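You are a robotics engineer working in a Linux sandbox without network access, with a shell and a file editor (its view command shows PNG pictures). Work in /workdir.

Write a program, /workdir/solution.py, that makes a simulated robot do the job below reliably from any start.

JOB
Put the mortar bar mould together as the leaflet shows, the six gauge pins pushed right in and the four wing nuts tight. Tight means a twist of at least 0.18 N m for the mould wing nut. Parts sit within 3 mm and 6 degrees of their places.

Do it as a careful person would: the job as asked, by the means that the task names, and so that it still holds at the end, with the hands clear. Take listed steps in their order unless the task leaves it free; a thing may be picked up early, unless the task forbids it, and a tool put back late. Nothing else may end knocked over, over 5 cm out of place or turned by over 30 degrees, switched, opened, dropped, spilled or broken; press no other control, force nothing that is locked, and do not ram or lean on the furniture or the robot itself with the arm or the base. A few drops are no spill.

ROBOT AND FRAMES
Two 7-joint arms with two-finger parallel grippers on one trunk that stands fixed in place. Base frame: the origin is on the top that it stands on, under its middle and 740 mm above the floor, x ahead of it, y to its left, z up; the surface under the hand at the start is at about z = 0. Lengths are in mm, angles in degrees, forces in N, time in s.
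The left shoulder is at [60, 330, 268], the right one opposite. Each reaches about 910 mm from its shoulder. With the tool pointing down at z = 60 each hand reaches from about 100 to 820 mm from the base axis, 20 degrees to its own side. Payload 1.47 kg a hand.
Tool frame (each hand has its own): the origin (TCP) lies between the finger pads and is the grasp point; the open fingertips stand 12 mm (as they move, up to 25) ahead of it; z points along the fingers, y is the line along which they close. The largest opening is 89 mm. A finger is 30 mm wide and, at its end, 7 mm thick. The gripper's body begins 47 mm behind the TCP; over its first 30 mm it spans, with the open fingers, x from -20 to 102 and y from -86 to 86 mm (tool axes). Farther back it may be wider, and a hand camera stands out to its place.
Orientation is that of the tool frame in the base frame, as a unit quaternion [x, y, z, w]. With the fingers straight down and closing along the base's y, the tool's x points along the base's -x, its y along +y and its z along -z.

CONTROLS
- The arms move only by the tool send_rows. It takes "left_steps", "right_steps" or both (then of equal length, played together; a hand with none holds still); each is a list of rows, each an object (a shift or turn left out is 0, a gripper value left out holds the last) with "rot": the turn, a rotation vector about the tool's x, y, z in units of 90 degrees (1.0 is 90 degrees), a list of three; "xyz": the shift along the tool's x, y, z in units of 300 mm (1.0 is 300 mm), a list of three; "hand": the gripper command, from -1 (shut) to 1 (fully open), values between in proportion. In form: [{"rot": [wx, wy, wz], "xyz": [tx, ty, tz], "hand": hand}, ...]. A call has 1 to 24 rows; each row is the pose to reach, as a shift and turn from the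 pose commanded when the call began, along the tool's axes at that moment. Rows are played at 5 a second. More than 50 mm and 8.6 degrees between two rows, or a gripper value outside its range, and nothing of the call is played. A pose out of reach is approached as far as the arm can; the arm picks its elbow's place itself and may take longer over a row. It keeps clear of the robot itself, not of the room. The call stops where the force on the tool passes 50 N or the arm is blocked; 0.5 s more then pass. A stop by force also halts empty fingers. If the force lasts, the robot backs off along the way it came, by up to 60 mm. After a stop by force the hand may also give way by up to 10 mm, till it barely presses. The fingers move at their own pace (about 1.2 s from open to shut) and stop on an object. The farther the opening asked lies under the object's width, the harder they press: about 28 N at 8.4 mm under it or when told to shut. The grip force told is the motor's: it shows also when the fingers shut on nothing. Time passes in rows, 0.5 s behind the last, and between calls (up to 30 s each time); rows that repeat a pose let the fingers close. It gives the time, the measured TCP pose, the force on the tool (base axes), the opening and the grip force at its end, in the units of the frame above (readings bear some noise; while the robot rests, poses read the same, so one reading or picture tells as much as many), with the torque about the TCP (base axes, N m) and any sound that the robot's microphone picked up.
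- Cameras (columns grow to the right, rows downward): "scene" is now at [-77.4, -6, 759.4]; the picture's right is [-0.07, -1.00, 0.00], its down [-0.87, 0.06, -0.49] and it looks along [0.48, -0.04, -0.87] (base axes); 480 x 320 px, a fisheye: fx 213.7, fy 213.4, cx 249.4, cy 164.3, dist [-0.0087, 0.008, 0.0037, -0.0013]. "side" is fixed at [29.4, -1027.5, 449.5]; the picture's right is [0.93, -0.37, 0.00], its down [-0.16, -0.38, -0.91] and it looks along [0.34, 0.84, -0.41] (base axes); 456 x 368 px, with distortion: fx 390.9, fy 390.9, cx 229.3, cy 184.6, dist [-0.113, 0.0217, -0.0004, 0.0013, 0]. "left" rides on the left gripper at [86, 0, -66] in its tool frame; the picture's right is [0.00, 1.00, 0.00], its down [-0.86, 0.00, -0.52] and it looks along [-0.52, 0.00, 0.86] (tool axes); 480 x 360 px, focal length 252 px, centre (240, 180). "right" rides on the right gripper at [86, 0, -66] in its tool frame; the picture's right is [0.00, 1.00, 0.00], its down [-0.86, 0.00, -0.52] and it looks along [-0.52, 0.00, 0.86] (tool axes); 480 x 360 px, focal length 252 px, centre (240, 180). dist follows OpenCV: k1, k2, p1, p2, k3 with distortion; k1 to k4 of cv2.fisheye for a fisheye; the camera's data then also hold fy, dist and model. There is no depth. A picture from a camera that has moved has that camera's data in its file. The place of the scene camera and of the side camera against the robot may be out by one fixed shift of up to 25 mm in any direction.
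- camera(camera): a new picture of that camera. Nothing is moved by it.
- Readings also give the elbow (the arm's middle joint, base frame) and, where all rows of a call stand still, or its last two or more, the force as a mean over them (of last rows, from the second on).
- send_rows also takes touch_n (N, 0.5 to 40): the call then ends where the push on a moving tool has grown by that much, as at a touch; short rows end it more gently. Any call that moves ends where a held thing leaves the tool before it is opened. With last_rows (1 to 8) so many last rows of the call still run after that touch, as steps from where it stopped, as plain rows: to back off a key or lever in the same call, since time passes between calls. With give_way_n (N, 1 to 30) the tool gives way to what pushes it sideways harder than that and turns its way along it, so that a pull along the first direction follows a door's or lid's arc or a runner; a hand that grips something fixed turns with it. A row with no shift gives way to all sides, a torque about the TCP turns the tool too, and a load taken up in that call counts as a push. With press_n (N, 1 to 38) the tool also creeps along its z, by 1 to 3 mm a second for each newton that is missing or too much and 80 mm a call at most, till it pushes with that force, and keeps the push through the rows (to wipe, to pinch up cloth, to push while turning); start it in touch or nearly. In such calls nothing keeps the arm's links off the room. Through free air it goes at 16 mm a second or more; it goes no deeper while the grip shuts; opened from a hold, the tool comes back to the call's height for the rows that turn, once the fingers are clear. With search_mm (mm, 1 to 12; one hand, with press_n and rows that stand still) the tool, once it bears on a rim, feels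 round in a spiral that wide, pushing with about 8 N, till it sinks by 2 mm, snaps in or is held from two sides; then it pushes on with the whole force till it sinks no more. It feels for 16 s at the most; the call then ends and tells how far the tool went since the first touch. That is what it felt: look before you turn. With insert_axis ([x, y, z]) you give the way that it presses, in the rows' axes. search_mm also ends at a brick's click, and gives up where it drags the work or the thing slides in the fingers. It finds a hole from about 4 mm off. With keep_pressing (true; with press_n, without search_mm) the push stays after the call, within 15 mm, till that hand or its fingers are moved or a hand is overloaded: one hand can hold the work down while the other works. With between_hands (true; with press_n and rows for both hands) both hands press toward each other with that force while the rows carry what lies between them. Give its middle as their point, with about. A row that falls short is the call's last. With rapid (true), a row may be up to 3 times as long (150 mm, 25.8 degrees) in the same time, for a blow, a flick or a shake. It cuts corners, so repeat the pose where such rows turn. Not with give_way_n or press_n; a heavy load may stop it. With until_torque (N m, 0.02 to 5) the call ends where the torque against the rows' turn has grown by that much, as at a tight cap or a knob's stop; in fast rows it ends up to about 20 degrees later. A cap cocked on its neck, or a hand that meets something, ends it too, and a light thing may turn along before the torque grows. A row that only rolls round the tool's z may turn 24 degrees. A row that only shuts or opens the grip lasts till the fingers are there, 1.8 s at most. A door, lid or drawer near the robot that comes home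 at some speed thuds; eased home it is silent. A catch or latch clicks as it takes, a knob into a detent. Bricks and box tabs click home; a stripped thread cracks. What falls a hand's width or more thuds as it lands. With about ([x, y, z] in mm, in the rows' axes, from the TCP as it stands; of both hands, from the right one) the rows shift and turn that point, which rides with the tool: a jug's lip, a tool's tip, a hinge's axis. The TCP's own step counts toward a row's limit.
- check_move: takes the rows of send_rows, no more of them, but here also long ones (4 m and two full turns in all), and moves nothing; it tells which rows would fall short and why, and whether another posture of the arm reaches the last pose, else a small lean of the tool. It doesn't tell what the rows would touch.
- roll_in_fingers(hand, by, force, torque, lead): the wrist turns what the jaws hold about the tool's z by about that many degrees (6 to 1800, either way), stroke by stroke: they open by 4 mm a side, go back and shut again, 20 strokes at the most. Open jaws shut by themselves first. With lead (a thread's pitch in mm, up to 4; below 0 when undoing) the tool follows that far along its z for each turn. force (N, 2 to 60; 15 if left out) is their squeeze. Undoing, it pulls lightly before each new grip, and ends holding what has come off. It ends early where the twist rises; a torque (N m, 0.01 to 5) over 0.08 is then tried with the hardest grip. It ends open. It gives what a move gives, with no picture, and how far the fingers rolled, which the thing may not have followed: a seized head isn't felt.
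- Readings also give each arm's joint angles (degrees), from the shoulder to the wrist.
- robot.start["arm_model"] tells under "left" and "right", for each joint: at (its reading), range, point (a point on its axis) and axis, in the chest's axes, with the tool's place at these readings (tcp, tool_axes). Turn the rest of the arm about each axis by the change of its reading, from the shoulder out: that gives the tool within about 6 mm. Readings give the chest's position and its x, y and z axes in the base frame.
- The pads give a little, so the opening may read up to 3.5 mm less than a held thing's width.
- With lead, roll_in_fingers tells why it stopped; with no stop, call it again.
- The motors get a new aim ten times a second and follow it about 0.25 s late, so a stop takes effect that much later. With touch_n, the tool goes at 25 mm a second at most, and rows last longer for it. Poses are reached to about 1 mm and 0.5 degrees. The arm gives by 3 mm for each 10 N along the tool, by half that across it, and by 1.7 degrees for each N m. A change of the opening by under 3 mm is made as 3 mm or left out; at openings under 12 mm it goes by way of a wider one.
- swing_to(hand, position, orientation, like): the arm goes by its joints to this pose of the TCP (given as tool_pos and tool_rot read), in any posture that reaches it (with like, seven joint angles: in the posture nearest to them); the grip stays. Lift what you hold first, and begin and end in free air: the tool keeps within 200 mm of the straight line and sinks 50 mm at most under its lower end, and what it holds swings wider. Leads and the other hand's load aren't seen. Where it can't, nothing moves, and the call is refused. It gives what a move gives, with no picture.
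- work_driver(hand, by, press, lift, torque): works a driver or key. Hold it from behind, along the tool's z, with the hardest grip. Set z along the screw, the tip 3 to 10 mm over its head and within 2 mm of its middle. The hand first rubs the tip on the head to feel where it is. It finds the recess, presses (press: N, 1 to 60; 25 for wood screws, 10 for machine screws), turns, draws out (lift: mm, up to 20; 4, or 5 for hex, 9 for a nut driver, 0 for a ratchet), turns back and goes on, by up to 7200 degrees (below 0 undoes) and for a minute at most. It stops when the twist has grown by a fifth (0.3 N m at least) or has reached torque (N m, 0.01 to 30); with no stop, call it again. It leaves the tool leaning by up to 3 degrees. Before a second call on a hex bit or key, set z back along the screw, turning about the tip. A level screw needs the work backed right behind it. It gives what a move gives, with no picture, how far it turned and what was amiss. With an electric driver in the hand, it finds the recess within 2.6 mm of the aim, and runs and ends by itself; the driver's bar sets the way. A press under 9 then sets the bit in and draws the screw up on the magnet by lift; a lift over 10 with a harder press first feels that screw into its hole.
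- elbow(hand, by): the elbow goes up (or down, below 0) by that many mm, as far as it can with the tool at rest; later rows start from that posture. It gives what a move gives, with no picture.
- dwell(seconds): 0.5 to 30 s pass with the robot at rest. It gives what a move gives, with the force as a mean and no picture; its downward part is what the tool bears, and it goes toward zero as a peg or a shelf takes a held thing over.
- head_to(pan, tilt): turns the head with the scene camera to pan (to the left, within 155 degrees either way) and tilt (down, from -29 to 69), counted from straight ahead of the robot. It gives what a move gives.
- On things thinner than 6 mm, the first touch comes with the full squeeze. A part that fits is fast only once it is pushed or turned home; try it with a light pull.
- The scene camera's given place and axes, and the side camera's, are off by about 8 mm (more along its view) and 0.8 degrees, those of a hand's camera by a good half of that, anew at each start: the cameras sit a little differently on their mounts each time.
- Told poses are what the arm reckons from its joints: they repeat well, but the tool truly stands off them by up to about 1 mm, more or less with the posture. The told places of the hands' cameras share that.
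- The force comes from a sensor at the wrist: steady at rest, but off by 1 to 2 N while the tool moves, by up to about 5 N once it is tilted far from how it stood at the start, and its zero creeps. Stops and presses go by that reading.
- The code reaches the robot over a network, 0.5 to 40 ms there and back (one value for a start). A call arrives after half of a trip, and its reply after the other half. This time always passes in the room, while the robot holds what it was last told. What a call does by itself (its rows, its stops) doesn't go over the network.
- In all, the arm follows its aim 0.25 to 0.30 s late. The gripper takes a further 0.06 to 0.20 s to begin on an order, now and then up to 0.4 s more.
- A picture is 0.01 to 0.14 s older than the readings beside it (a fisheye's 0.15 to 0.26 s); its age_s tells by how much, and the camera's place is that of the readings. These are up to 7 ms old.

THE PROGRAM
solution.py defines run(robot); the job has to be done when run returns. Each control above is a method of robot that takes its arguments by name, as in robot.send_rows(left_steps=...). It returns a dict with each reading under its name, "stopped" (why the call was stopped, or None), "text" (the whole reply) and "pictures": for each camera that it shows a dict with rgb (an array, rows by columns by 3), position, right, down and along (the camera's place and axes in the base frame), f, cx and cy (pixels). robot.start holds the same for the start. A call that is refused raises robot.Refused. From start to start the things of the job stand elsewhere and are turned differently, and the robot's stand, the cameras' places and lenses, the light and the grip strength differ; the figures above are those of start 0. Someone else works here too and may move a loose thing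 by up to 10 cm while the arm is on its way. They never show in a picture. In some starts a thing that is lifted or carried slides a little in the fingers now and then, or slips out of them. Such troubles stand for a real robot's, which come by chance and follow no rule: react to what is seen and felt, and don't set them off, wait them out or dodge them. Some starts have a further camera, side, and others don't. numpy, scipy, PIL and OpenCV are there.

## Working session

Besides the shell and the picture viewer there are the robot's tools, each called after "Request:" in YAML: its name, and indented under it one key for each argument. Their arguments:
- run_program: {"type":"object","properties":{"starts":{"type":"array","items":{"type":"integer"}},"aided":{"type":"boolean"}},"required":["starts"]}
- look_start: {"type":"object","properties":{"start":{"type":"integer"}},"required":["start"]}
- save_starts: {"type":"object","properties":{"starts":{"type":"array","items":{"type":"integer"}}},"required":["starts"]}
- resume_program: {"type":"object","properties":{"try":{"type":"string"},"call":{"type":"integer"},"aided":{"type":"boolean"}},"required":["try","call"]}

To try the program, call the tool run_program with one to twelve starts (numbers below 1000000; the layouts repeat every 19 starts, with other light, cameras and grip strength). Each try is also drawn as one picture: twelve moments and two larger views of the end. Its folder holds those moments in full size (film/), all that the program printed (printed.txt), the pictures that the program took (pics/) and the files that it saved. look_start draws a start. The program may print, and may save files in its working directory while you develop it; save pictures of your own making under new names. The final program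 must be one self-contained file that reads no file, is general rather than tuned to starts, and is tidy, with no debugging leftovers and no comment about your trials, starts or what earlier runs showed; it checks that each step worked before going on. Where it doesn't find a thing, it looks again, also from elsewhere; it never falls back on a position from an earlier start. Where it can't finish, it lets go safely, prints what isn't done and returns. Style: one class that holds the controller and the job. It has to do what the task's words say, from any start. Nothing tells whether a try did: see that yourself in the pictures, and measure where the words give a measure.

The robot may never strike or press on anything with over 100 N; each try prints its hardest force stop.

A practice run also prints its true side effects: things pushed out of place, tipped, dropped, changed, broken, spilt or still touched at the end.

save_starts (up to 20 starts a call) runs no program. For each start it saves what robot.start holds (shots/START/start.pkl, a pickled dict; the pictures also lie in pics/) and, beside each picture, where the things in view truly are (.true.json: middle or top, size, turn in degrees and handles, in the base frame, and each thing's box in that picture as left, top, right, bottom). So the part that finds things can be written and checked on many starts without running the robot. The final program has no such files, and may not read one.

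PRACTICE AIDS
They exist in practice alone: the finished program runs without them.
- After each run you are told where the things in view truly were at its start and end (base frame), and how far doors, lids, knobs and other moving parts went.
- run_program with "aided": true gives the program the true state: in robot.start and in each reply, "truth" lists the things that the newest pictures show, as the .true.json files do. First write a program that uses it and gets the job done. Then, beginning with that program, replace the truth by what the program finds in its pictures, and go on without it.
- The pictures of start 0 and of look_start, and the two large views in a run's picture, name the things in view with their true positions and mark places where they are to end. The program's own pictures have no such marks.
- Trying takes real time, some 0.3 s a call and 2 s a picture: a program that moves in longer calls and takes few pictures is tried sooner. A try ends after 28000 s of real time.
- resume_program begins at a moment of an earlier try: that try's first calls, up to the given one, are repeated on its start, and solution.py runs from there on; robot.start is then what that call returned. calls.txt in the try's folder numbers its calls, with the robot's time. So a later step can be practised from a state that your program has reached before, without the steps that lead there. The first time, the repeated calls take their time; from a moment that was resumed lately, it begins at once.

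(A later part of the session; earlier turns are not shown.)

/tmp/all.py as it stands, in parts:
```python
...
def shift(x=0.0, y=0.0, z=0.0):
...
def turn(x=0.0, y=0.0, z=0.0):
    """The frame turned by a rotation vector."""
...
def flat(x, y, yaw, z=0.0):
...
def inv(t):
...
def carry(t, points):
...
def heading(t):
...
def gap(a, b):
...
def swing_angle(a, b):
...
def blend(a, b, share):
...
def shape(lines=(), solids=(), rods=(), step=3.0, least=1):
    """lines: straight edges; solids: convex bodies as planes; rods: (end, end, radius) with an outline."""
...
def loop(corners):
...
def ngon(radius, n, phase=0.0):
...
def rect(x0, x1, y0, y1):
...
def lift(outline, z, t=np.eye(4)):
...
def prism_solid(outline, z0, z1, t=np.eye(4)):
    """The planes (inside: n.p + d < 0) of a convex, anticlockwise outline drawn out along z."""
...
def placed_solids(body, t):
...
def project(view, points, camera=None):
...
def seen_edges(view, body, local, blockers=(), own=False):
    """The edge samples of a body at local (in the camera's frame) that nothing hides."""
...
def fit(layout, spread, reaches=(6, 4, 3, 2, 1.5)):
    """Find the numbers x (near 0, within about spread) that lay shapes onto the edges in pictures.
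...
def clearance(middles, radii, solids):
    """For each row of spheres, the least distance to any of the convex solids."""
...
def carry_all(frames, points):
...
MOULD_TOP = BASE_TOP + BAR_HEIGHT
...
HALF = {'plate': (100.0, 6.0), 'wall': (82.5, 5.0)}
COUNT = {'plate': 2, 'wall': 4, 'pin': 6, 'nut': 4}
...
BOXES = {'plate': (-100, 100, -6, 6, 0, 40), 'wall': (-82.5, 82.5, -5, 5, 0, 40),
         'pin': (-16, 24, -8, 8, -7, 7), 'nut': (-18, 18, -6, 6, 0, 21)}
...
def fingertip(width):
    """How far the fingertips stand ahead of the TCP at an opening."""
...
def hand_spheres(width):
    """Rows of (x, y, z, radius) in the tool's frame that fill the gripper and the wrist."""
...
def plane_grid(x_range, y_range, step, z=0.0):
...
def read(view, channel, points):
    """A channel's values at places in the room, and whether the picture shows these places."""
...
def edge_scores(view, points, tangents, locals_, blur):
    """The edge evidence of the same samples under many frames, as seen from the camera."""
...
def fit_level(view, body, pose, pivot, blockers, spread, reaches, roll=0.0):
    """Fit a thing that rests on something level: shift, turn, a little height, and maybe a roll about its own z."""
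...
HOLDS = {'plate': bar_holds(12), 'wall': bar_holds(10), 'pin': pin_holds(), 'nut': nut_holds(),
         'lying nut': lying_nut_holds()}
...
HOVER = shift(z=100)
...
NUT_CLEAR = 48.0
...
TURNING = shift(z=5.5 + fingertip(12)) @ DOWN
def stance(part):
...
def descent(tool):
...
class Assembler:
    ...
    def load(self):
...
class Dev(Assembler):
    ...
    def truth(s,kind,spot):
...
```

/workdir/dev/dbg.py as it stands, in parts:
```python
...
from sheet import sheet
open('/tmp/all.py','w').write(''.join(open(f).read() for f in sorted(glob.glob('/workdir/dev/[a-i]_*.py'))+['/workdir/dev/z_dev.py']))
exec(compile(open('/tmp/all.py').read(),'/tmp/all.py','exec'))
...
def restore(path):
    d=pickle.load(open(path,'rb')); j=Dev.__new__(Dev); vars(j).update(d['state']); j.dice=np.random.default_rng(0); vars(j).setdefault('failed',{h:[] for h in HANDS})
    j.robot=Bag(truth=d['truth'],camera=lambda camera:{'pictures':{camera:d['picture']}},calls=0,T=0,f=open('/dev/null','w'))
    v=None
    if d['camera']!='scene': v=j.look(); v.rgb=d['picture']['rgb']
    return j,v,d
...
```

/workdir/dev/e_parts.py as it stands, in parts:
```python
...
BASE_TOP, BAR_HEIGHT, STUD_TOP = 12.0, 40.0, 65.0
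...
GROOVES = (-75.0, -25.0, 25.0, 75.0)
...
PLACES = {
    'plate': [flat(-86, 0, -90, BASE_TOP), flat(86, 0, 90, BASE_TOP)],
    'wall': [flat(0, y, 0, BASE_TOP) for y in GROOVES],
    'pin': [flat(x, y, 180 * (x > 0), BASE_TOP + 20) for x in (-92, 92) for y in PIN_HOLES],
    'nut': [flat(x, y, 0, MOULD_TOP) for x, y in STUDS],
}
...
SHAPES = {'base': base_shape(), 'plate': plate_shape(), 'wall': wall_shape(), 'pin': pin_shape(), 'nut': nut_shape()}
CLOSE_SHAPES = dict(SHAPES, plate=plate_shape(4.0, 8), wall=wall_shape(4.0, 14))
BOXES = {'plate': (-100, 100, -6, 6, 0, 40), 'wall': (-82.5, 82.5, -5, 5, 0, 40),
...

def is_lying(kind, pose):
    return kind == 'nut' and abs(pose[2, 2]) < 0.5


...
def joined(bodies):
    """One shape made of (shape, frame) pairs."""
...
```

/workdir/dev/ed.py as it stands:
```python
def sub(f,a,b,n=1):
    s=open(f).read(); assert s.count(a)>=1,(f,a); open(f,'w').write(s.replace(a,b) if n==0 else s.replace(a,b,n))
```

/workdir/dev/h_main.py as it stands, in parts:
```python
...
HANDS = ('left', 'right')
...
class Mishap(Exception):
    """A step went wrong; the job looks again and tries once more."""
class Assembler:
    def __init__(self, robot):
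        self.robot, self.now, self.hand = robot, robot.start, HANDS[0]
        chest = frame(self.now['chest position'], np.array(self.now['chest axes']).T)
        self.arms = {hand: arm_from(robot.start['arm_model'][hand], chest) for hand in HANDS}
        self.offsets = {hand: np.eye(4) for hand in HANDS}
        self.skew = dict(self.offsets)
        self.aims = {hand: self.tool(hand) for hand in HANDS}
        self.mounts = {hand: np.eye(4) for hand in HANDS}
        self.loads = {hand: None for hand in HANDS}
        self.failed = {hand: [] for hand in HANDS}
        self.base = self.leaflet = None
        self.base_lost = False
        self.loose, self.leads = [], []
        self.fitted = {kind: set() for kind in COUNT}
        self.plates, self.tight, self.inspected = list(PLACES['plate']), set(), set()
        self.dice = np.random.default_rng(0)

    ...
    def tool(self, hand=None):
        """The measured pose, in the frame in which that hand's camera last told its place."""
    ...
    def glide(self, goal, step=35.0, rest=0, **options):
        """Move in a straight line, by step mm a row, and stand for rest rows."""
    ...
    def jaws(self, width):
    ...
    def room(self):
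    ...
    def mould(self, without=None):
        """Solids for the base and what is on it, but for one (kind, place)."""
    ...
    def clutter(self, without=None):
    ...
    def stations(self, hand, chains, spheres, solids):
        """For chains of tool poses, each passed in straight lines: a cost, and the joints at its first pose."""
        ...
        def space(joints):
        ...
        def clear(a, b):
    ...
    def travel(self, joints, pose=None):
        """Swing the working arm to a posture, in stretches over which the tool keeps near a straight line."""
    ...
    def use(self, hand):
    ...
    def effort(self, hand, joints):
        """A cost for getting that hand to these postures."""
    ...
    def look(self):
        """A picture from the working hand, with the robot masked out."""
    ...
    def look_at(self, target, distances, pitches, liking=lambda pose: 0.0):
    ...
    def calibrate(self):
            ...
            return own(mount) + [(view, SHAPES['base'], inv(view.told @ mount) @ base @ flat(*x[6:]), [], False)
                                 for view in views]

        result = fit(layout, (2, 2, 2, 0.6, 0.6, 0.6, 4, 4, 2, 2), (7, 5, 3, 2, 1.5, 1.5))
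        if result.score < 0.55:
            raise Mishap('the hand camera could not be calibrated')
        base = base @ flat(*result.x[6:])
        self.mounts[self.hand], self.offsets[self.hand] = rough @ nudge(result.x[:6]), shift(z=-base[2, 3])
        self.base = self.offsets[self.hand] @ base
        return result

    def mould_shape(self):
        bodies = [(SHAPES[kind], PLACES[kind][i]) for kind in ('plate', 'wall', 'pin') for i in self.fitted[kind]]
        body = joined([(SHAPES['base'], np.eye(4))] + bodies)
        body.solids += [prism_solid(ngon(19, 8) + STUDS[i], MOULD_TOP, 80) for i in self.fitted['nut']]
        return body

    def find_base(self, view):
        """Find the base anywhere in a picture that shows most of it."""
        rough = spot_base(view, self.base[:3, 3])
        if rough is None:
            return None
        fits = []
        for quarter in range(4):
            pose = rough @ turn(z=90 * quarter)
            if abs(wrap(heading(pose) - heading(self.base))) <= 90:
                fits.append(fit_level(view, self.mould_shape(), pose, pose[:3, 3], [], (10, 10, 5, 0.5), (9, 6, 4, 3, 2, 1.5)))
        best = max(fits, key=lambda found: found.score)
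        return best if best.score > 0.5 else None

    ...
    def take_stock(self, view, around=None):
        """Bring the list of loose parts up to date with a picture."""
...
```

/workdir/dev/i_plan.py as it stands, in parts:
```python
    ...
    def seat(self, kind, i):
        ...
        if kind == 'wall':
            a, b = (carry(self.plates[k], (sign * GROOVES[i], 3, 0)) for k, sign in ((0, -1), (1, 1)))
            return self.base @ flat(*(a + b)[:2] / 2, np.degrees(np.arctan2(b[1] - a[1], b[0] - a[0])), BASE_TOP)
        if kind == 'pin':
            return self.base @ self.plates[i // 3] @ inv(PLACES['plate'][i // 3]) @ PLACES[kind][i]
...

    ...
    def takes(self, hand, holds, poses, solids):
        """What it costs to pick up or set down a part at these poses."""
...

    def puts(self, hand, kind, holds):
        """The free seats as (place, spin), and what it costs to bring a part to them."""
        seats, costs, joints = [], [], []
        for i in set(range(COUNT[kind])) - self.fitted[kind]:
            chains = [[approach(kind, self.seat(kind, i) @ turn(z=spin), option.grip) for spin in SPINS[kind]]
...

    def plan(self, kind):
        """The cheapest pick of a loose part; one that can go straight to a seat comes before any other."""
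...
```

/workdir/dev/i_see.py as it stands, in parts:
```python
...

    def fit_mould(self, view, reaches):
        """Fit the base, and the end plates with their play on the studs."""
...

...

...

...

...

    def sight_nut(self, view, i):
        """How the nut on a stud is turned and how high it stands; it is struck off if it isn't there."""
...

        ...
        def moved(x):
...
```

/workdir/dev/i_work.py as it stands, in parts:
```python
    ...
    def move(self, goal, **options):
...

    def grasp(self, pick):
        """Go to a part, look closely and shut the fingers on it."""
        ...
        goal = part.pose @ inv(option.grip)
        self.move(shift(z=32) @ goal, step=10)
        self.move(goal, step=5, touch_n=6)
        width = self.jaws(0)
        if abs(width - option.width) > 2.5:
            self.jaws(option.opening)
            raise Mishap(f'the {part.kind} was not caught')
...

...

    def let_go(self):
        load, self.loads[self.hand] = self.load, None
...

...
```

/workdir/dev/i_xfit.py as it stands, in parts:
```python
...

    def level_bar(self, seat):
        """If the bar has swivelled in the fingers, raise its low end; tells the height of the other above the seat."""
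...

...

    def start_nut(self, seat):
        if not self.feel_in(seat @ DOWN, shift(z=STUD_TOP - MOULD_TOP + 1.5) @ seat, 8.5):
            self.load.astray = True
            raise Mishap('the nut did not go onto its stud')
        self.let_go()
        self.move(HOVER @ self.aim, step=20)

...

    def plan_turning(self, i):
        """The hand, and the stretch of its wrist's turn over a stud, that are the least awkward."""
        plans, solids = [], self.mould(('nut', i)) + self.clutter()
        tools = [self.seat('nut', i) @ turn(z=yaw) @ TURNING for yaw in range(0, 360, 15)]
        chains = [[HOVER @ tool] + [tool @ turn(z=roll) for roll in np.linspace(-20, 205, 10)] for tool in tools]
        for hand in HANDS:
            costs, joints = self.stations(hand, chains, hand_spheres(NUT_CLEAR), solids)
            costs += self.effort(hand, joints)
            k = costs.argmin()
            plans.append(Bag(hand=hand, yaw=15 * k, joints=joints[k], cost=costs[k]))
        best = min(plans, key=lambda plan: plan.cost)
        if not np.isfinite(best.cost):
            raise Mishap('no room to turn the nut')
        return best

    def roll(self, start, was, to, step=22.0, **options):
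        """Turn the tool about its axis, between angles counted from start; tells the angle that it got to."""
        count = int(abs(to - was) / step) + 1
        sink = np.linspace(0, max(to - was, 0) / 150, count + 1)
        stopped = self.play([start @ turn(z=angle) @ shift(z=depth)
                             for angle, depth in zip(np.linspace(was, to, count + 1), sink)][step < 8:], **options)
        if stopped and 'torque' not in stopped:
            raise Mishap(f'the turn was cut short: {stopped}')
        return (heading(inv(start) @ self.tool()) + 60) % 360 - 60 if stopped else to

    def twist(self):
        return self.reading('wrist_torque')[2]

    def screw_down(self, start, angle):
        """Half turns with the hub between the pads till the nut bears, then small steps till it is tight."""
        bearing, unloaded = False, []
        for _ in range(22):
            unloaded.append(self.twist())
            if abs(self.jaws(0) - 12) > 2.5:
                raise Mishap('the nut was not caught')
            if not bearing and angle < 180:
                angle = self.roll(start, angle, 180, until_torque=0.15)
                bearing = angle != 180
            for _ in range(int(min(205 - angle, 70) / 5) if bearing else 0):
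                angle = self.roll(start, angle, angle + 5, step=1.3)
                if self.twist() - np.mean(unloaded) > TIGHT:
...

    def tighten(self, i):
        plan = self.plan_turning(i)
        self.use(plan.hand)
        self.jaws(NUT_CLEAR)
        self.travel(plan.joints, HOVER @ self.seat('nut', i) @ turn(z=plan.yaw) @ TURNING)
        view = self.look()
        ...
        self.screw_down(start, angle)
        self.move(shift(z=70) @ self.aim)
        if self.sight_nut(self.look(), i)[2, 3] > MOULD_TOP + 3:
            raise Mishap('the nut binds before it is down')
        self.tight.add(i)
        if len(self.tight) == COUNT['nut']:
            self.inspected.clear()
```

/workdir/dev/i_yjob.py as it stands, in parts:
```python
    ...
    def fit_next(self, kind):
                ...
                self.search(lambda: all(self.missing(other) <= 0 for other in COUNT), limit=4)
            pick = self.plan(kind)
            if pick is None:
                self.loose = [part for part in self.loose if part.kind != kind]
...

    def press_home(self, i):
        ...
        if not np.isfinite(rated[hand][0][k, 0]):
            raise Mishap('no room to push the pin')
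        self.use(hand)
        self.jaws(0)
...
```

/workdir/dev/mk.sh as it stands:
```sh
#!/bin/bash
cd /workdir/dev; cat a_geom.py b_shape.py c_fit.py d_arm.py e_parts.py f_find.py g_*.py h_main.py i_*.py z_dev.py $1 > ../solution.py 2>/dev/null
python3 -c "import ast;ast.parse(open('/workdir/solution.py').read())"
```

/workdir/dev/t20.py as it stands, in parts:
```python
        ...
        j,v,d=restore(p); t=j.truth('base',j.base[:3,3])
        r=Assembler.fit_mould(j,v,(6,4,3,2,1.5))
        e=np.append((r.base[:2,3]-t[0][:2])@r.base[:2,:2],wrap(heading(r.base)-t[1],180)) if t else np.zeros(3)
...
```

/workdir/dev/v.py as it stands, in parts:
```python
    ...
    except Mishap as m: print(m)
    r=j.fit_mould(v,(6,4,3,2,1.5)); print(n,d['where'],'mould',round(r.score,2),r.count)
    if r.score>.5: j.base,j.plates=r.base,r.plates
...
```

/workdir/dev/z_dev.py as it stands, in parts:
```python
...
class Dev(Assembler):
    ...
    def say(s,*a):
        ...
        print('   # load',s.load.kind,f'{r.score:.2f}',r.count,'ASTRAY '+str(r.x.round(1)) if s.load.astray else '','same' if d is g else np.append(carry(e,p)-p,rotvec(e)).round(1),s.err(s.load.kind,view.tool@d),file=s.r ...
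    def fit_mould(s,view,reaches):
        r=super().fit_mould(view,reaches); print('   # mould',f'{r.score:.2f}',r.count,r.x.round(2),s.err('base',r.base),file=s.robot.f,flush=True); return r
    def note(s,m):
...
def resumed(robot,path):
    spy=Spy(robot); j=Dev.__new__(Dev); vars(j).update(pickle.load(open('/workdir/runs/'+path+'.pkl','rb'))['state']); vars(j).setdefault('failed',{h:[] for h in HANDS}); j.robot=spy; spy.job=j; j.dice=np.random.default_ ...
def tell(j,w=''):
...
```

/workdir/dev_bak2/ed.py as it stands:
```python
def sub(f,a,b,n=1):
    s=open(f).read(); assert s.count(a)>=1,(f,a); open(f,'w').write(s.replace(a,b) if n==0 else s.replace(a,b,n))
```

```bash
cd /workdir/dev; Z=1 python3 v.py 030_start16 123 130 131 127 022 135; RAW=1 true
```

```text
123 ['advance', 'fit_next', 'deliver'] mould 0.83 209
130 ['advance', 'advance', 'tighten'] mould 0.43 218
131 ['advance', 'advance', 'tighten'] mould 0.49 273
127 ['fit_next', 'pick_up', 'pick_up'] mould 0.74 353
022 ['advance', 'fit_next', 'deliver'] mould 0.86 180
135 ['advance', 'advance', 'tighten'] mould 0.45 258
```

View /workdir/pics/s.png

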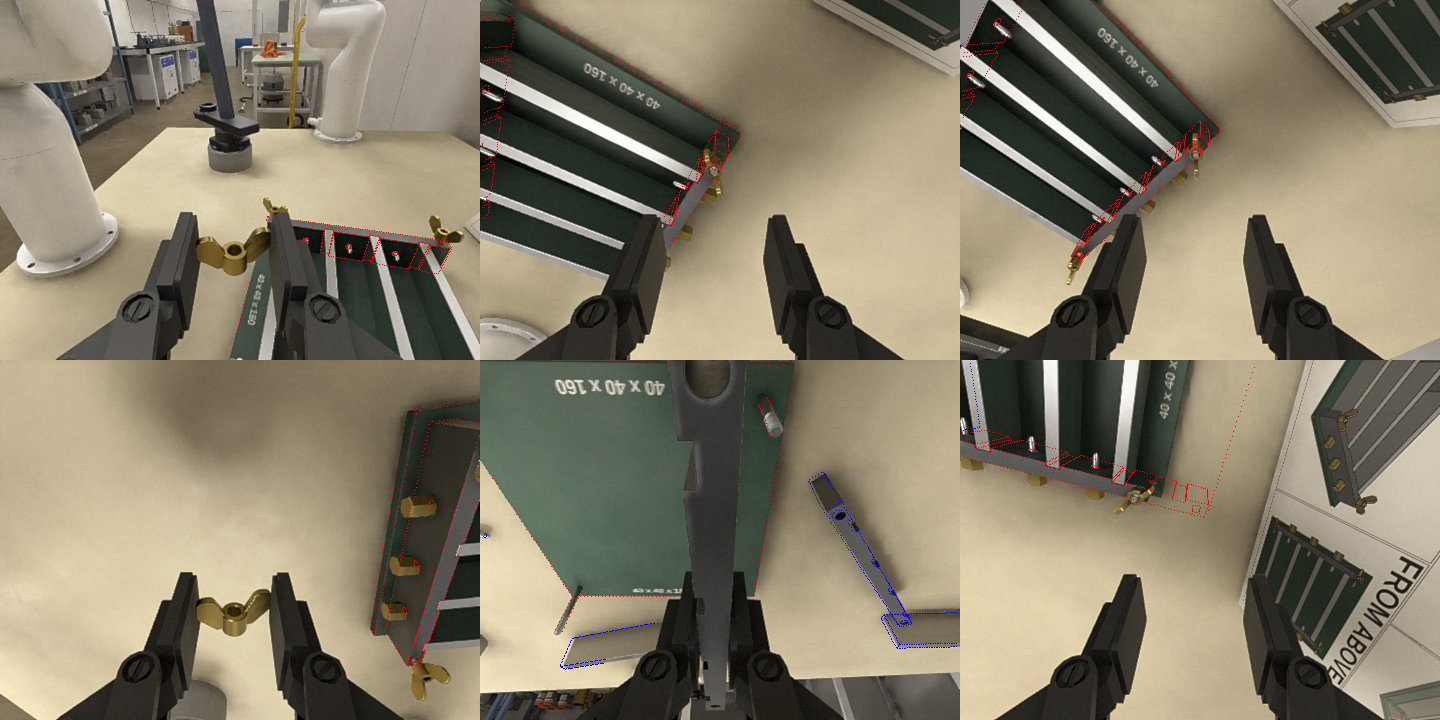

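```bash
cd /workdir/dev; python3 - <<'E'
from ed import sub
s=open('i_see.py').read()
a=s.index("    def fit_mould("); b=s.index("    def sight_nut(")
s=s[:a]+'''    def fit_mould(self, view, pose, reaches=(6, 4, 3, 2, 1.5)):
        """Fit the base near a pose, with its walls, and its end plates with their play on the studs."""
        level = shift(z=-pose[2, 3]) @ pose
        start = inv(view.camera) @ level
        others = [planes for part in self.loose for planes in placed_solids(SHAPES[part.kind], inv(view.camera) @ part.pose)]
        others += [planes for i in self.fitted['pin'] for planes in placed_solids(SHAPES['pin'], start @ PLACES['pin'][i])]
        others += [prism_solid(ngon(19, 8), 0, 28, start @ PLACES['nut'][i]) for i in self.fitted['nut']]

        def plates(x):
            return [place @ flat(*x[4 + 3 * i:7 + 3 * i]) for i, place in enumerate(PLACES['plate'])]

        def layout(x):
            base = start @ flat(*x[:4])
            bodies = [(SHAPES['base'], base)] + [(SHAPES['plate'], base @ plates(x)[i]) for i in self.fitted['plate']]
            bodies += [(WALL_TOP, base @ wall_place(plates(x), i)) for i in self.fitted['wall']]
            solids = [placed_solids(*body) for body in bodies]
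            return [(view, *body, others + sum(solids[1:k] + solids[k + 1:], []), False) for k, body in enumerate(bodies)]

        result = fit(layout, (4, 4, 2, 0.4) + (0.3, 0.3, 0.15) * 2, reaches)
        result.base, result.plates = level @ flat(*result.x[:4]), plates(result.x)
        return result

    def sight_mould(self, view, needed=True):
        """Bring the mould's place up to date; the job goes back to planning if it has been moved."""
        result = self.fit_mould(view, self.base)
        if result.score > 0.5:
            self.base, self.plates = result.base, result.plates
        elif needed:
            self.base_lost = True
            raise Mishap('the base is not where it was')

    def guess_mould(self, view):
        """The likeliest places of the mould within a hand's width or so of where it was."""
        bodies = [(SHAPES['base'], np.eye(4))] + [(SHAPES['plate'], PLACES['plate'][i]) for i in self.fitted['plate']]
        body = joined(bodies + [(WALL_TOP, PLACES['wall'][i]) for i in self.fitted['wall']])
        slides, leads = plane_grid((-120, 121), (-120, 121), 5.0).reshape(-1, 3), []
        for yaw in range(-30, 31, 3):
            pose = self.base @ turn(z=yaw)
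            edges = seen_edges(view, body, inv(view.camera) @ pose, own=True)
            poses = np.repeat(pose[None], len(slides), axis=0)
            poses[:, :3, 3] += slides
            merit = edge_scores(view, edges.points[::3], edges.tangents[::3], inv(view.camera) @ poses, 2.5)[0].mean(1)
            leads.append((merit.max(), poses[merit.argmax()]))
        return [pose for _, pose in sorted(leads, key=lambda lead: -lead[0])[:4]]

    def find_mould(self):
        """Look for the base all round the place where it was."""
        view = self.look_at(self.base[:3, 3], (340, 400), (12, 28), lambda pose: self.dice.uniform(0, 2))
        found = max((self.fit_mould(view, pose) for pose in [self.base] + self.guess_mould(view)),
                    key=lambda result: result.evidence)
        if found.score < 0.55:
            raise Mishap('the base is not to be seen')
        self.base, self.plates, self.base_lost = found.base, found.plates, False
        self.take_stock(view)

'''+s[b:]
open('i_see.py','w').write(s)
sub('e_parts.py',"CLOSE_SHAPES =","WALL_TOP = shape([((-78, y, 39.9), (78, y, 39.9)) for y in (-4.9, 4.9)], SHAPES['wall'].solids, step=5.0)\nCLOSE_SHAPES =")
sub('e_parts.py','''def is_lying(''','''def wall_place(plates, i):
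    """Where a wall stands on the base, going by the grooves of the end plates."""
    a, b = (carry(plate, (sign * GROOVES[i], 3, 0)) for plate, sign in zip(plates, (-1, 1)))
    return flat(*(a + b)[:2] / 2, np.degrees(np.arctan2(b[1] - a[1], b[0] - a[0])), BASE_TOP)


def is_lying(''')
sub('i_plan.py','''            a, b = (carry(self.plates[k], (sign * GROOVES[i], 3, 0)) for k, sign in ((0, -1), (1, 1)))
            return self.base @ flat(*(a + b)[:2] / 2, np.degrees(np.arctan2(b[1] - a[1], b[0] - a[0])), BASE_TOP)
''','''            return self.base @ wall_place(self.plates, i)
''')
s=open('h_main.py').read()
a=s.index("    def mould_shape("); b=s.index("    def find_base(")
s=s[:a]+s[b:]
s=s.replace("fit_level(view, self.mould_shape(), pose,","fit_level(view, SHAPES['base'], pose,").replace('"""Find the base anywhere in a picture','"""Find the bare base anywhere in a picture')
open('h_main.py','w').write(s)
sub('z_dev.py',"""    def fit_mould(s,view,reaches):
        r=super().fit_mould(view,reaches);""","""    def fit_mould(s,view,pose):
        r=super().fit_mould(view,pose);""")
sub('t20.py',"fit_mould(j,v,(6,4,3,2,1.5))","fit_mould(j,v,j.base)")
sub('v.py',"fit_mould(v,(6,4,3,2,1.5))","fit_mould(v,j.base)")
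E
python3 t20.py 030_start{0,1,3,5,9,10,12,16}; cat /tmp/t4.out
```

```text
030_start0/v039 deliver 2 0.70 793 [-1.3  1.2 -0.1 -0.3] [-2.2  0.   0. ]
030_start0/v081 deliver 7 0.79 624 [-1.2  0.7 -0.1 -0.3] [-2.6  0.6  0.1]
030_start0/v085 deliver 8 0.74 614 [-0.3 -0.4 -0.1 -0.6] [-3.   0.2 -0.1]
030_start16/v022 deliver 0 0.86 180 [-2.5  1.3 -0.  -0.6] [-2.3  1.4  0.3]
030_start16/v123 deliver 15 0.92 275 [-3.5  1.   0.1 -0.7] [-4.   1.   0.3]
030_start16/v135 tighten 16 0.50 290 [ 1.1 -0.6  0.3 -0.1] [  0.1 -50.4   0.2]
169 [[  0.5   54.     0.07   0.     0.  ]
 [  0.73 199.4    0.3    0.02   1.  ]
 [  0.86 606.     0.79   0.17   9.  ]
 [  0.94 830.8    1.9    0.47  16.  ]
 [  0.98 905.    50.42   0.63  16.  ]]
0 23s plR0(1,0) plR0(3,0) waR0(0,0) waR10(0,0) waL0(1,0) waL0(0,0) piR0(2,1) piR0(1,1) piR0(1,1) piR0(2,2) piL0(3,1) piR4(8,2) nuR0(0,0) lyR0(1,0) lyR2(2,1) RELAY-lyR7(22,2) lyL1(2,1)
1 26s plL10(0,0) plL0(0,0) waL10(0,0) waR0(2,0) waR18(5,1) DRAGr(2,[  6. -21.],12)[1] waR1(2,0) piR0(1,1) piR0(1,1) piR0(2,1) piR2(2,1) piL4(4,1) RELAY-piL15(23,1) piL0(1,1) nuL0(0,0) lyR2(2,0) lyR0(1,1) RELAY-lyR8(23,3) lyR3(3,1)
2 22s plL10(0,0) plR10(1,0) waR0(0,0) waR0(0,0) waL0(1,0) waL0(2,0) piL0(1,1) piL0(2,1) piL0(2,1) piR0(2,1) piR0(2,2) RELAY-piR15(25,1) piL0(2,1) nuL0(1,0) lyL1(1,0) lyR1(3,1) RELAY-lyR13(23,2) lyR3(3,1)
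3 12s plL10(0,0) plR10(1,0) waL0(1,0) waL0(0,0) waL10(1,0) waR10(1,0) piR0(1,1) piR0(1,1) piR0(2,1) piR0(2,1) piR0(1,1) piL0(2,1) lyL1(1,0) lyR0(1,0) lyL0(3,1) lyL1(2,2)
```

```bash
cd /workdir/dev; sed -i 's/if result.score > 0.5:\n            self.base, self.plates/X/' i_see.py; python3 - <<'E'
from ed import sub
sub('i_see.py',"        if result.score > 0.5:\n","        if result.score > 0.56:\n")
sub('i_see.py',"if found.score < 0.55:","if found.score < 0.6:")
E
cat > t21.py <<'E'
"find_mould from wrong priors"
from dbg import *
rng=np.random.default_rng(1)
for run in sys.argv[1:]:
  n=0
  for p in sorted(glob.glob(f'/workdir/runs/{run}/v*.pkl'))[::-1]:
    d=pickle.load(open(p,'rb'))
    if not({'find_mould','search','calibrate'}&set(d['where'])): continue
    j,v,d=restore(p); t=j.truth('base',j.base[:3,3])
    if t is None or j.leaflet is None or v.width<40: continue
    px=project(v,t[0]); 
    if not(100<px[0]<380 and 60<px[1]<230): continue
    true=flat(*t[0][:2],heading(j.base)); out=[]
    T=time.time()
    for k in range(3):
        a=rng.uniform(0,6.28); j.base=true@flat(95*np.cos(a),95*np.sin(a),rng.uniform(-20,20))
        f=[Assembler.fit_mould(j,v,q) for q in [j.base]+j.guess_mould(v)]; r=max(f,key=lambda r:r.evidence)
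        out.append(f'{r.score:.2f}/{gap(r.base,true):.0f} (wrong max {max([x.score for x in f if gap(x.base,true)>8]+[0]):.2f})')
    print(p[14:-4],d['where'][-1],sum(map(len,j.fitted.values())),out,round((time.time()-T)/3,1)); n+=1
    if n==4: break
E
python3 t21.py 030_start{16,9,1,12,0}
```

```text
030_start16/v152 look_at 16 ['0.92/1 (wrong max 0.11)', '0.92/1 (wrong max 0.12)', '0.94/1 (wrong max 0.13)'] 5.2
030_start16/v151 look_at 16 ['0.90/1 (wrong max 0.68)', '0.93/1 (wrong max 0.13)', '0.93/1 (wrong max 0.70)'] 6.0
030_start16/v150 look_at 16 ['0.92/1 (wrong max 0.11)', '0.93/1 (wrong max 0.26)', '0.92/1 (wrong max 0.12)'] 4.9
030_start16/v149 look_at 16 ['0.89/1 (wrong max 0.14)', '0.92/1 (wrong max 0.17)', '0.92/1 (wrong max 0.15)'] 5.0
030_start9/v226 search 15 ['0.92/1 (wrong max 0.25)', '0.90/1 (wrong max 0.28)', '0.88/1 (wrong max 0.06)'] 4.5
030_start9/v222 search 15 ['0.83/1 (wrong max 0.11)', '0.85/1 (wrong max 0.10)', '0.81/1 (wrong max 0.10)'] 5.3
030_start9/v216 search 15 ['0.80/1 (wrong max 0.09)', '0.80/1 (wrong max 0.11)', '0.81/1 (wrong max 0.07)'] 4.6
030_start9/v186 search 15 ['0.85/1 (wrong max 0.74)', '0.88/1 (wrong max 0.09)', '0.86/1 (wrong max 0.76)'] 4.3
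030_start1/v007 look_at 0 ['0.86/2 (wrong max 0.11)', '0.86/2 (wrong max 0.01)', '0.86/2 (wrong max 0.06)'] 1.1
030_start1/v006 look_at 0 ['0.71/3 (wrong max 0.08)', '0.69/3 (wrong max 0.06)', '0.70/3 (wrong max 0.15)'] 1.3
030_start1/v004 look_at 0 ['0.97/3 (wrong max 0.05)', '0.97/3 (wrong max 0.03)', '0.97/3 (wrong max 0.03)'] 0.9
030_start1/v003 look_at 0 ['0.97/3 (wrong max 0.00)', '0.97/3 (wrong max 0.02)', '0.97/3 (wrong max 0.02)'] 0.8
030_start12/v007 look_at 0 ['0.50/7 (wrong max 0.35)', '0.50/7 (wrong max 0.35)', '0.50/7 (wrong max 0.32)'] 1.1
030_start12/v006 look_at 0 ['0.58/9 (wrong max 0.58)', '0.56/8 (wrong max 0.56)', '0.57/9 (wrong max 0.57)'] 1.3
030_start12/v004 look_at 0 ['0.51/13 (wrong max 0.51)', '0.52/13 (wrong max 0.52)', '0.54/12 (wrong max 0.54)'] 1.3
030_start12/v003 look_at 0 ['0.38/7 (wrong max 0.11)', '0.37/7 (wrong max 0.05)', '0.49/6 (wrong max 0.34)'] 0.7
030_start0/v007 look_at 0 ['0.93/10 (wrong max 0.93)', '0.93/10 (wrong max 0.93)', '0.93/10 (wrong max 0.93)'] 0.9
030_start0/v006 look_at 0 ['0.89/9 (wrong max 0.89)', '0.89/9 (wrong max 0.89)', '0.89/9 (wrong max 0.89)'] 1.0
030_start0/v004 look_at 0 ['0.53/5 (wrong max 0.14)', '0.53/5 (wrong max 0.09)', '0.53/5 (wrong max 0.08)'] 1.0
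030_start0/v003 look_at 0 ['0.51/3 (wrong max 0.05)', '0.50/3 (wrong max 0.03)', '0.51/3 (wrong max 0.03)'] 0.9
```

```bash
cd /workdir/dev; python3 - <<'E'
from ed import sub
sub('i_plan.py','''    def puts(self, hand, kind, holds):
        """The free seats as (place, spin), and what it costs to bring a part to them."""
        seats, costs, joints = [], [], []
        for i in set(range(COUNT[kind])) - self.fitted[kind]:''','''    def vacant(self, kind):
        return sorted(set(range(COUNT[kind])) - self.fitted[kind])

    def puts(self, hand, kind, holds, places=None):
        """The free seats as (place, spin), and what it costs to bring a part to them."""
        seats, costs, joints = [], [], []
        for i in places or self.vacant(kind):''')
s=open('i_plan.py').read()
s+='''
    def plan_turning(self, i):
        """The hand, and the stretch of its wrist's turn over a stud, that are the least awkward."""
        plans, solids = [], self.mould(('nut', i)) + self.clutter()
        tools = [self.seat('nut', i) @ turn(z=yaw) @ TURNING for yaw in range(0, 360, 15)]
        chains = [[HOVER @ tool] + [tool @ turn(z=roll) for roll in np.linspace(-20, 205, 10)] for tool in tools]
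        for hand in HANDS:
            costs, joints = self.stations(hand, chains, hand_spheres(NUT_CLEAR), solids)
            costs += self.effort(hand, joints)
            k = costs.argmin()
            plans.append(Bag(hand=hand, yaw=15 * k, joints=joints[k], cost=costs[k]))
        return min(plans, key=lambda plan: plan.cost)

    def access(self, chore, i):
        """What it costs at the least to fill a seat, or to turn the nut there."""
        if chore == 'turn':
            return self.plan_turning(i).cost
        holds = [option for option in HOLDS['lying nut' if chore == 'nut' else chore] if option.final]
        return min(self.puts(hand, chore, holds, [i])[1].min() for hand in HANDS)

    def roomier_places(self):
        """Places for the mould, close to where it stood at first, at which the rest of the job is easier to get at."""
        start = self.base
        chores = [(kind, i) for kind in COUNT for i in self.vacant(kind)]
        chores += [('turn', i) for i in range(COUNT['nut']) if i not in self.tight]
        cramped = [chore for chore in chores if not np.isfinite(self.access(*chore))]
        rim = np.vstack([np.linspace(a, b, 20) for a, b in loop(lift(rect(-104, 104, -108, 108), 8))])

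        def free(end):
            swept = carry_all(np.array([blend(start, end, share) for share in np.linspace(0, 1, 6)]), rim)
            spaces = [clearance(swept, np.zeros(len(rim)), [solid]) for solid in self.room() + self.clutter()]
            return all(space.min() > min(space[0], 4) - 0.5 for space in spaces)

        def trouble(end, among):
            self.base = end
            total = sum(min(self.access(*chore), 20) for chore in among)
            self.base = start
            return total + gap(start, end) / 30 + swing_angle(start, end) / 15

        ends = [self.home @ flat(x, y, yaw) for x, y in np.vstack([ngon(20, 6), ngon(40, 12)]) for yaw in (-16, 0, 16)]
        ends = sorted(filter(free, ends), key=lambda end: trouble(end, cramped))[:6]
        return sorted(ends, key=lambda end: trouble(end, chores))

    def plan_slide(self):
        """A hold on one of the mould's bars by which it can be slid to a roomier place."""
        for end in self.roomier_places():
            slides = []
            for hand, kind in itertools.product(HANDS, HALF):
                holds = [option for option in HOLDS[kind] if option.opening == 36]
                for i in self.fitted[kind]:
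                    tools = [PLACES[kind][i] @ inv(option.grip) for option in holds]
                    chains = [descent(self.base @ tool) + descent(end @ tool)[::-1] for tool in tools]
                    costs, joints = self.stations(hand, chains, hand_spheres(36), self.clutter())
                    costs += self.takes(hand, holds, [self.seat(kind, i)], self.mould((kind, i)))[0][:, 0]
                    costs += [option.cost + np.linalg.norm(tool[:2, 3]) / 10 for option, tool in zip(holds, tools)]
                    k = costs.argmin()
                    slides.append(Bag(hand=hand, tool=tools[k], joints=joints[k], end=end, cost=costs[k]))
            if any(np.isfinite(slide.cost) for slide in slides):
                return min(slides, key=lambda slide: slide.cost)
        raise Mishap('the mould stands too cramped')
'''
open('i_plan.py','w').write(s)
s=open('i_xfit.py').read()
a=s.index("    def plan_turning("); b=s.index("    def roll(")
s=s[:a]+s[b:]
open('i_xfit.py','w').write(s)
sub('i_xfit.py','''        plan = self.plan_turning(i)
        self.use''','''        plan = self.plan_turning(i)
        if not np.isfinite(plan.cost):
            return self.make_room()
        self.use''')
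sub('i_xfit.py','''        self.move(shift(z=70) @ self.aim)
        if self.sight_nut(self.look(), i)[2, 3] > MOULD_TOP + 3:
            raise Mishap('the nut binds before it is down')
        self.tight.add(i)
        if len(self.tight) == COUNT['nut']:
            self.inspected.clear()
''','''        if abs(self.feel_wings() - MOULD_TOP - BOXES['nut'][5]) > 3:
            raise Mishap('the nut is not down on the plate')
        self.tight.add(i)
        if len(self.tight) == COUNT['nut']:
            self.inspected.clear()
        return True
''')
sub('i_xfit.py','''    def tighten(self, i):''','''    def feel_wings(self):
        """How high the nut that was just turned stands, by a touch on its wings."""
        above = shift(z=30) @ self.aim
        self.move(above, step=10)
        self.jaws(0)
        self.glide(shift(z=-19) @ above, step=1.5, touch_n=3)
        height = self.tool()[2, 3] - fingertip(0)
        self.move(shift(z=50) @ above)
        return height

    def tighten(self, i):''')
sub('i_xfit.py','''    def start_nut(self, seat):
''','''    def start_nut(self, seat):
        place = inv(self.base) @ seat
        self.move(shift(z=36) @ seat @ inv(self.load.grip), step=15, rest=1)
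        self.sight_mould(self.look(), needed=False)
        seat = self.base @ place
''')
sub('i_work.py','''        self.move(shift(z=32) @ goal, step=10)
        self.move(goal, step=5, touch_n=6)
''','''        self.move(shift(z=32) @ goal, step=10)
        if stance(part) == 'lying nut' and option.final:
            self.level_wings(goal, option.opening)
        self.move(goal, step=5, touch_n=6)
''')
sub('i_work.py','''    def grasp(self, pick):''','''    def level_wings(self, goal, opening):
        """Press a lying nut's wings level, since slanted ones twist out from between the pads."""
        self.jaws(18)
        self.glide(shift(z=7.5) @ goal, step=4, touch_n=6)
        self.move(shift(z=17) @ goal, step=2)
        self.jaws(opening)

    def grasp(self, pick):''')
sub('i_work.py','''    def let_go(self):''','''    def make_room(self):
        """Slide the mould a little, away from what keeps the hands from one of its corners."""
        slide = self.plan_slide()
        self.use(slide.hand)
        self.jaws(36)
        self.travel(slide.joints, HOVER @ self.base @ slide.tool)
        self.sight_mould(self.look())
        self.move(shift(z=35) @ self.base @ slide.tool, step=15)
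        self.move(self.base @ slide.tool, step=5, touch_n=6)
        self.jaws(0)
        self.glide(slide.end @ slide.tool, step=2, touch_n=40)
        self.base, self.base_lost = slide.end, True
        self.jaws(36)
        self.move(HOVER @ self.aim, step=15)
        return False

    def let_go(self):''')
sub('i_yjob.py','''            pick = self.plan(kind)
''','''            if not any(np.isfinite(self.access(kind, i)) for i in self.vacant(kind)):
                return self.make_room()
            pick = self.plan(kind)
''')
sub('i_yjob.py','''            raise Mishap('no room to push the pin')
''','''            raise Mishap('no room to push the pin')
''')
sub('h_main.py',"self.base = self.leaflet = None","self.base = self.home = self.leaflet = None")
sub('h_main.py',"        self.base = self.offsets[self.hand] @ base\n        return result\n","        self.base = self.home = self.offsets[self.hand] @ base\n")
sub('z_dev.py',"vars(j).setdefault('failed',{h:[] for h in HANDS});","vars(j).setdefault('home',j.base);")
sub('dbg.py',"vars(j).setdefault('failed',{h:[] for h in HANDS})","vars(j).setdefault('home',j.base)")
sub('z_dev.py',"    def level_bar(","""    def feel_wings(s):
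        r=super().feel_wings(); s.say('wings',round(r,1)); return r
    def plan_slide(s):
        r=super().plan_slide(); s.say('SLIDE',r.hand,(inv(s.base)@r.end)[:2,3].round(),round(heading(inv(s.base)@r.end))); return r
    def level_bar(""")
E
cat > t22.py <<'E'
from dbg import *
for p in sys.argv[1:]:
    j,v,d=restore('/workdir/runs/'+p+'.pkl'); j.loads={h:None for h in HANDS}; print(j.fitted,j.tight,j.base[:2,3],heading(j.base))
    def show(): print([(k,i,round(j.access(k,i),1)) for k in ('pin','nut') for i in j.vacant(k)],[(i,round(j.access('turn',i),1)) for i in range(4)])
    T=time.time(); show(); print(time.time()-T)
    r=Assembler.plan_slide(j); print(time.time()-T,r.hand,r.cost,(inv(j.base)@r.end)[:2,3],heading(inv(j.base)@r.end),r.tool[:3,3]); j.base=r.end; show()
E
python3 t22.py 030_start10/v163 030_start5/v151; cat /tmp/t4.out | tail -n +5
```

```text
{'plate': {0, 1}, 'wall': {0, 1, 2, 3}, 'pin': {0, 1, 3, 4, 5}, 'nut': set()} set() [285.69 255.24] 6.839073086239258
[('pin', 2, np.float64(inf)), ('nut', 0, np.float64(0.0)), ('nut', 1, np.float64(0.6)), ('nut', 2, np.float64(0.0)), ('nut', 3, np.float64(0.0))] [(0, np.float64(1.3)), (1, np.float64(inf)), (2, np.float64(0.7)), (3, np.float64(1.3))]
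1.5599894523620605
14.20342755317688 right 2.5145683701764807 [ 20.   -34.64] -16.000000000000004 [  2.7  -25.    50.72]
[('pin', 2, np.float64(1.3)), ('nut', 0, np.float64(0.0)), ('nut', 1, np.float64(0.0)), ('nut', 2, np.float64(0.0)), ('nut', 3, np.float64(0.0))] [(0, np.float64(1.3)), (1, np.float64(1.3)), (2, np.float64(0.7)), (3, np.float64(0.7))]
{'plate': {0, 1}, 'wall': {0, 1, 2, 3}, 'pin': {0, 1, 2, 3, 4, 5}, 'nut': {0, 1, 2, 3}} {0} [286.66 238.57] 18.966904580691676
[] [(0, np.float64(1.4)), (1, np.float64(inf)), (2, np.float64(0.7)), (3, np.float64(1.8))]
0.5839157104492188
5.174489259719849 right 2.5145683701764807 [ 34.64 -20.  ] -3.4814096516808582e-15 [-2.7  25.   50.72]
[] [(0, np.float64(1.3)), (1, np.float64(2.3)), (2, np.float64(0.7)), (3, np.float64(1.0))]
4 18s plL10(0,0) plR2(2,0) waR10(0,0) waR10(0,0) waL0(1,0) waL0(3,0) piL0(1,1) piL0(1,1) piL0(2,1) piR0(2,1) piR0(2,1) piR0(2,1) nuR4(0,0) lyR0(1,1) lyR0(3,1) RELAY-lyR10(22,2) lyR2(2,1)
5 14s plL10(0,0) plR0(1,0) waR10(1,0) waL10(1,0) waL10(0,0) waL0(2,1) piL0(1,1) piL0(2,1) piL0(2,1) piR2(3,1) RELAY-piL0(21,1) piR0(2,1) NOPICK pin [] lyL0(2,1) lyL0(1,1) lyL0(1,1) lyR3(4,1)
6 24s plL0(0,0) plR16(2,0) waR0(0,0) waR10(1,0) waL10(1,0) waL0(0,0) piL0(1,1) piL0(1,1) piL0(1,1) piL0(2,1) piL0(2,2) piL0(3,3) nuL4(0,0) nuL4(0,0) nuL4(1,0) lyL0(2,1)
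7 20s plL10(0,0) plL0(0,0) waL10(1,0) waR10(1,0) waR10(1,0) waL16(4,1) piL0(1,1) piL0(1,1) piL0(1,1) piR0(2,1) piR4(3,2) piL6(5,1) lyL1(1,0) lyR0(1,0) lyR0(2,1)[4,2] nuR11(3,0)
8 13s plR0(1,0) plR10(1,0) waR10(0,0) waR10(1,0) waL0(1,0) waL10(2,0) piL0(2,1) piL0(2,1) piL0(2,1) piL0(2,1) piR0(2,1) piL4(4,2) lyR0(2,1)[1,4] lyR0(2,1) lyL2(3,0) lyL0(4,2)
9 19s plL0(0,0) plL0(0,0) waR0(1,0) waL16(2,0) waL18(6,1) DRAGl(1,[  6. -40.],-6)[3] waR1(3,0) piR0(1,1) piL0(2,1) piL0(2,1) piR0(2,1) piR2(2,1) NOPICK pin [] nuR4(0,0) lyR2(1,0) lyL1(2,1) RELAY-lyL0(21,3) lyL3(3,1)
10 23s plR10(1,0) RELAY-plL0(22,0) plR0(1,0) waR0(0,0) waR0(1,0) waL0(2,1) waL10(1,1) piL0(1,1) piL0(1,1) piL0(2,1) piR0(2,1) RELAY-piL0(21,4) piR5(5,2) NOPICK pin [array([600.68, 436.56])] nuR4(0,0) lyR0(1,0) lyL0(1,0) nuL2(4,2)
11 18s plR0(2,0) plL11(3,0) waL0(1,0) waR0(1,0) waR0(0,0) waR10(0,0) piR0(1,1) piR0(1,1) piR0(2,1) piR0(2,1) RELAY-piR14(23,1) piR0(2,1) NOPICK pin [] nuR4(0,0) lyR0(1,1) lyR0(1,1) lyR0(2,2)
12 16s plL0(1,0) plR0(1,0) waL10(1,0) waL10(0,0) waL10(0,0) waR10(2,0) piL0(2,1) piL0(1,1) piL0(1,1) piL0(4,3) NOPICK pin [] nuL4(0,0) lyL0(1,0) lyL0(1,0) lyL4(7,1)
13 18s plL10(0,0) plR10(2,1) waR10(0,0) waL10(1,0) waL0(0,0) waR10(2,0) piR0(1,1) piR0(1,1) piR0(2,1) piL0(2,1) piL0(1,1) piL0(2,1) nuL0(0,0) lyL0(2,1) lyR0(3,1) lyL4(5,1)
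14 12s plL10(0,0) plR2(2,0) waR10(0,0) waR0(0,0) waL0(1,0) waR6(5,1) piR0(1,1) piR0(1,1) piR2(2,1) piL0(2,1) piR0(3,1) piR0(3,1) lyR0(0,0) lyL0(1,0) lyL0(2,1) lyR0(3,1)
15 19s plL0(0,0) plR0(1,0) waR10(0,0) waR0(0,0) waL0(1,0) DRAGr(1,[ 2. 44.],0)[2] waR10(0,0) piR0(1,1) piR0(1,1) piR0(1,1) piR0(1,1) piR0(2,1) piR0(2,2) nuR4(0,0) lyR0(1,1) lyR0(2,1) lyR0(3,2)
16 19s plR10(1,0) plR0(0,0) waR10(0,0) waR0(0,0) waL10(1,0) RELAY-waR19(28,0)[2,5] waL0(1,0) piR0(2,1) piR0(1,1) piR0(1,1) piR0(2,1) piR0(1,1) piR0(2,1) nuR4(0,0) lyL2(2,0) NOPICK nut [array([403.,  62.]), array([588.04, -87.93])]
17 18s plL0(0,0) plL0(0,0) waR10(1,0) waR10(0,0) waR0(0,0) waR6(4,1) piR0(1,1) piR0(2,1) piR0(2,1) piL0(2,1) piL0(2,1) piL4(3,1) nuL0(0,0) lyL1(1,0) lyR0(1,0) RELAY-lyR7(21,1) lyR1(2,1)
18 11s plL10(1,0) plR10(2,1) waR0(1,0) waR0(1,0) waL0(1,0) waL0(1,0) piL0(1,1) piL0(1,1) piL0(1,1) piR0(2,1) piR0(2,1) piL0(4,3) lyL0(1,0) lyL0(1,1) lyL1(2,1) lyL0(3,2)
```

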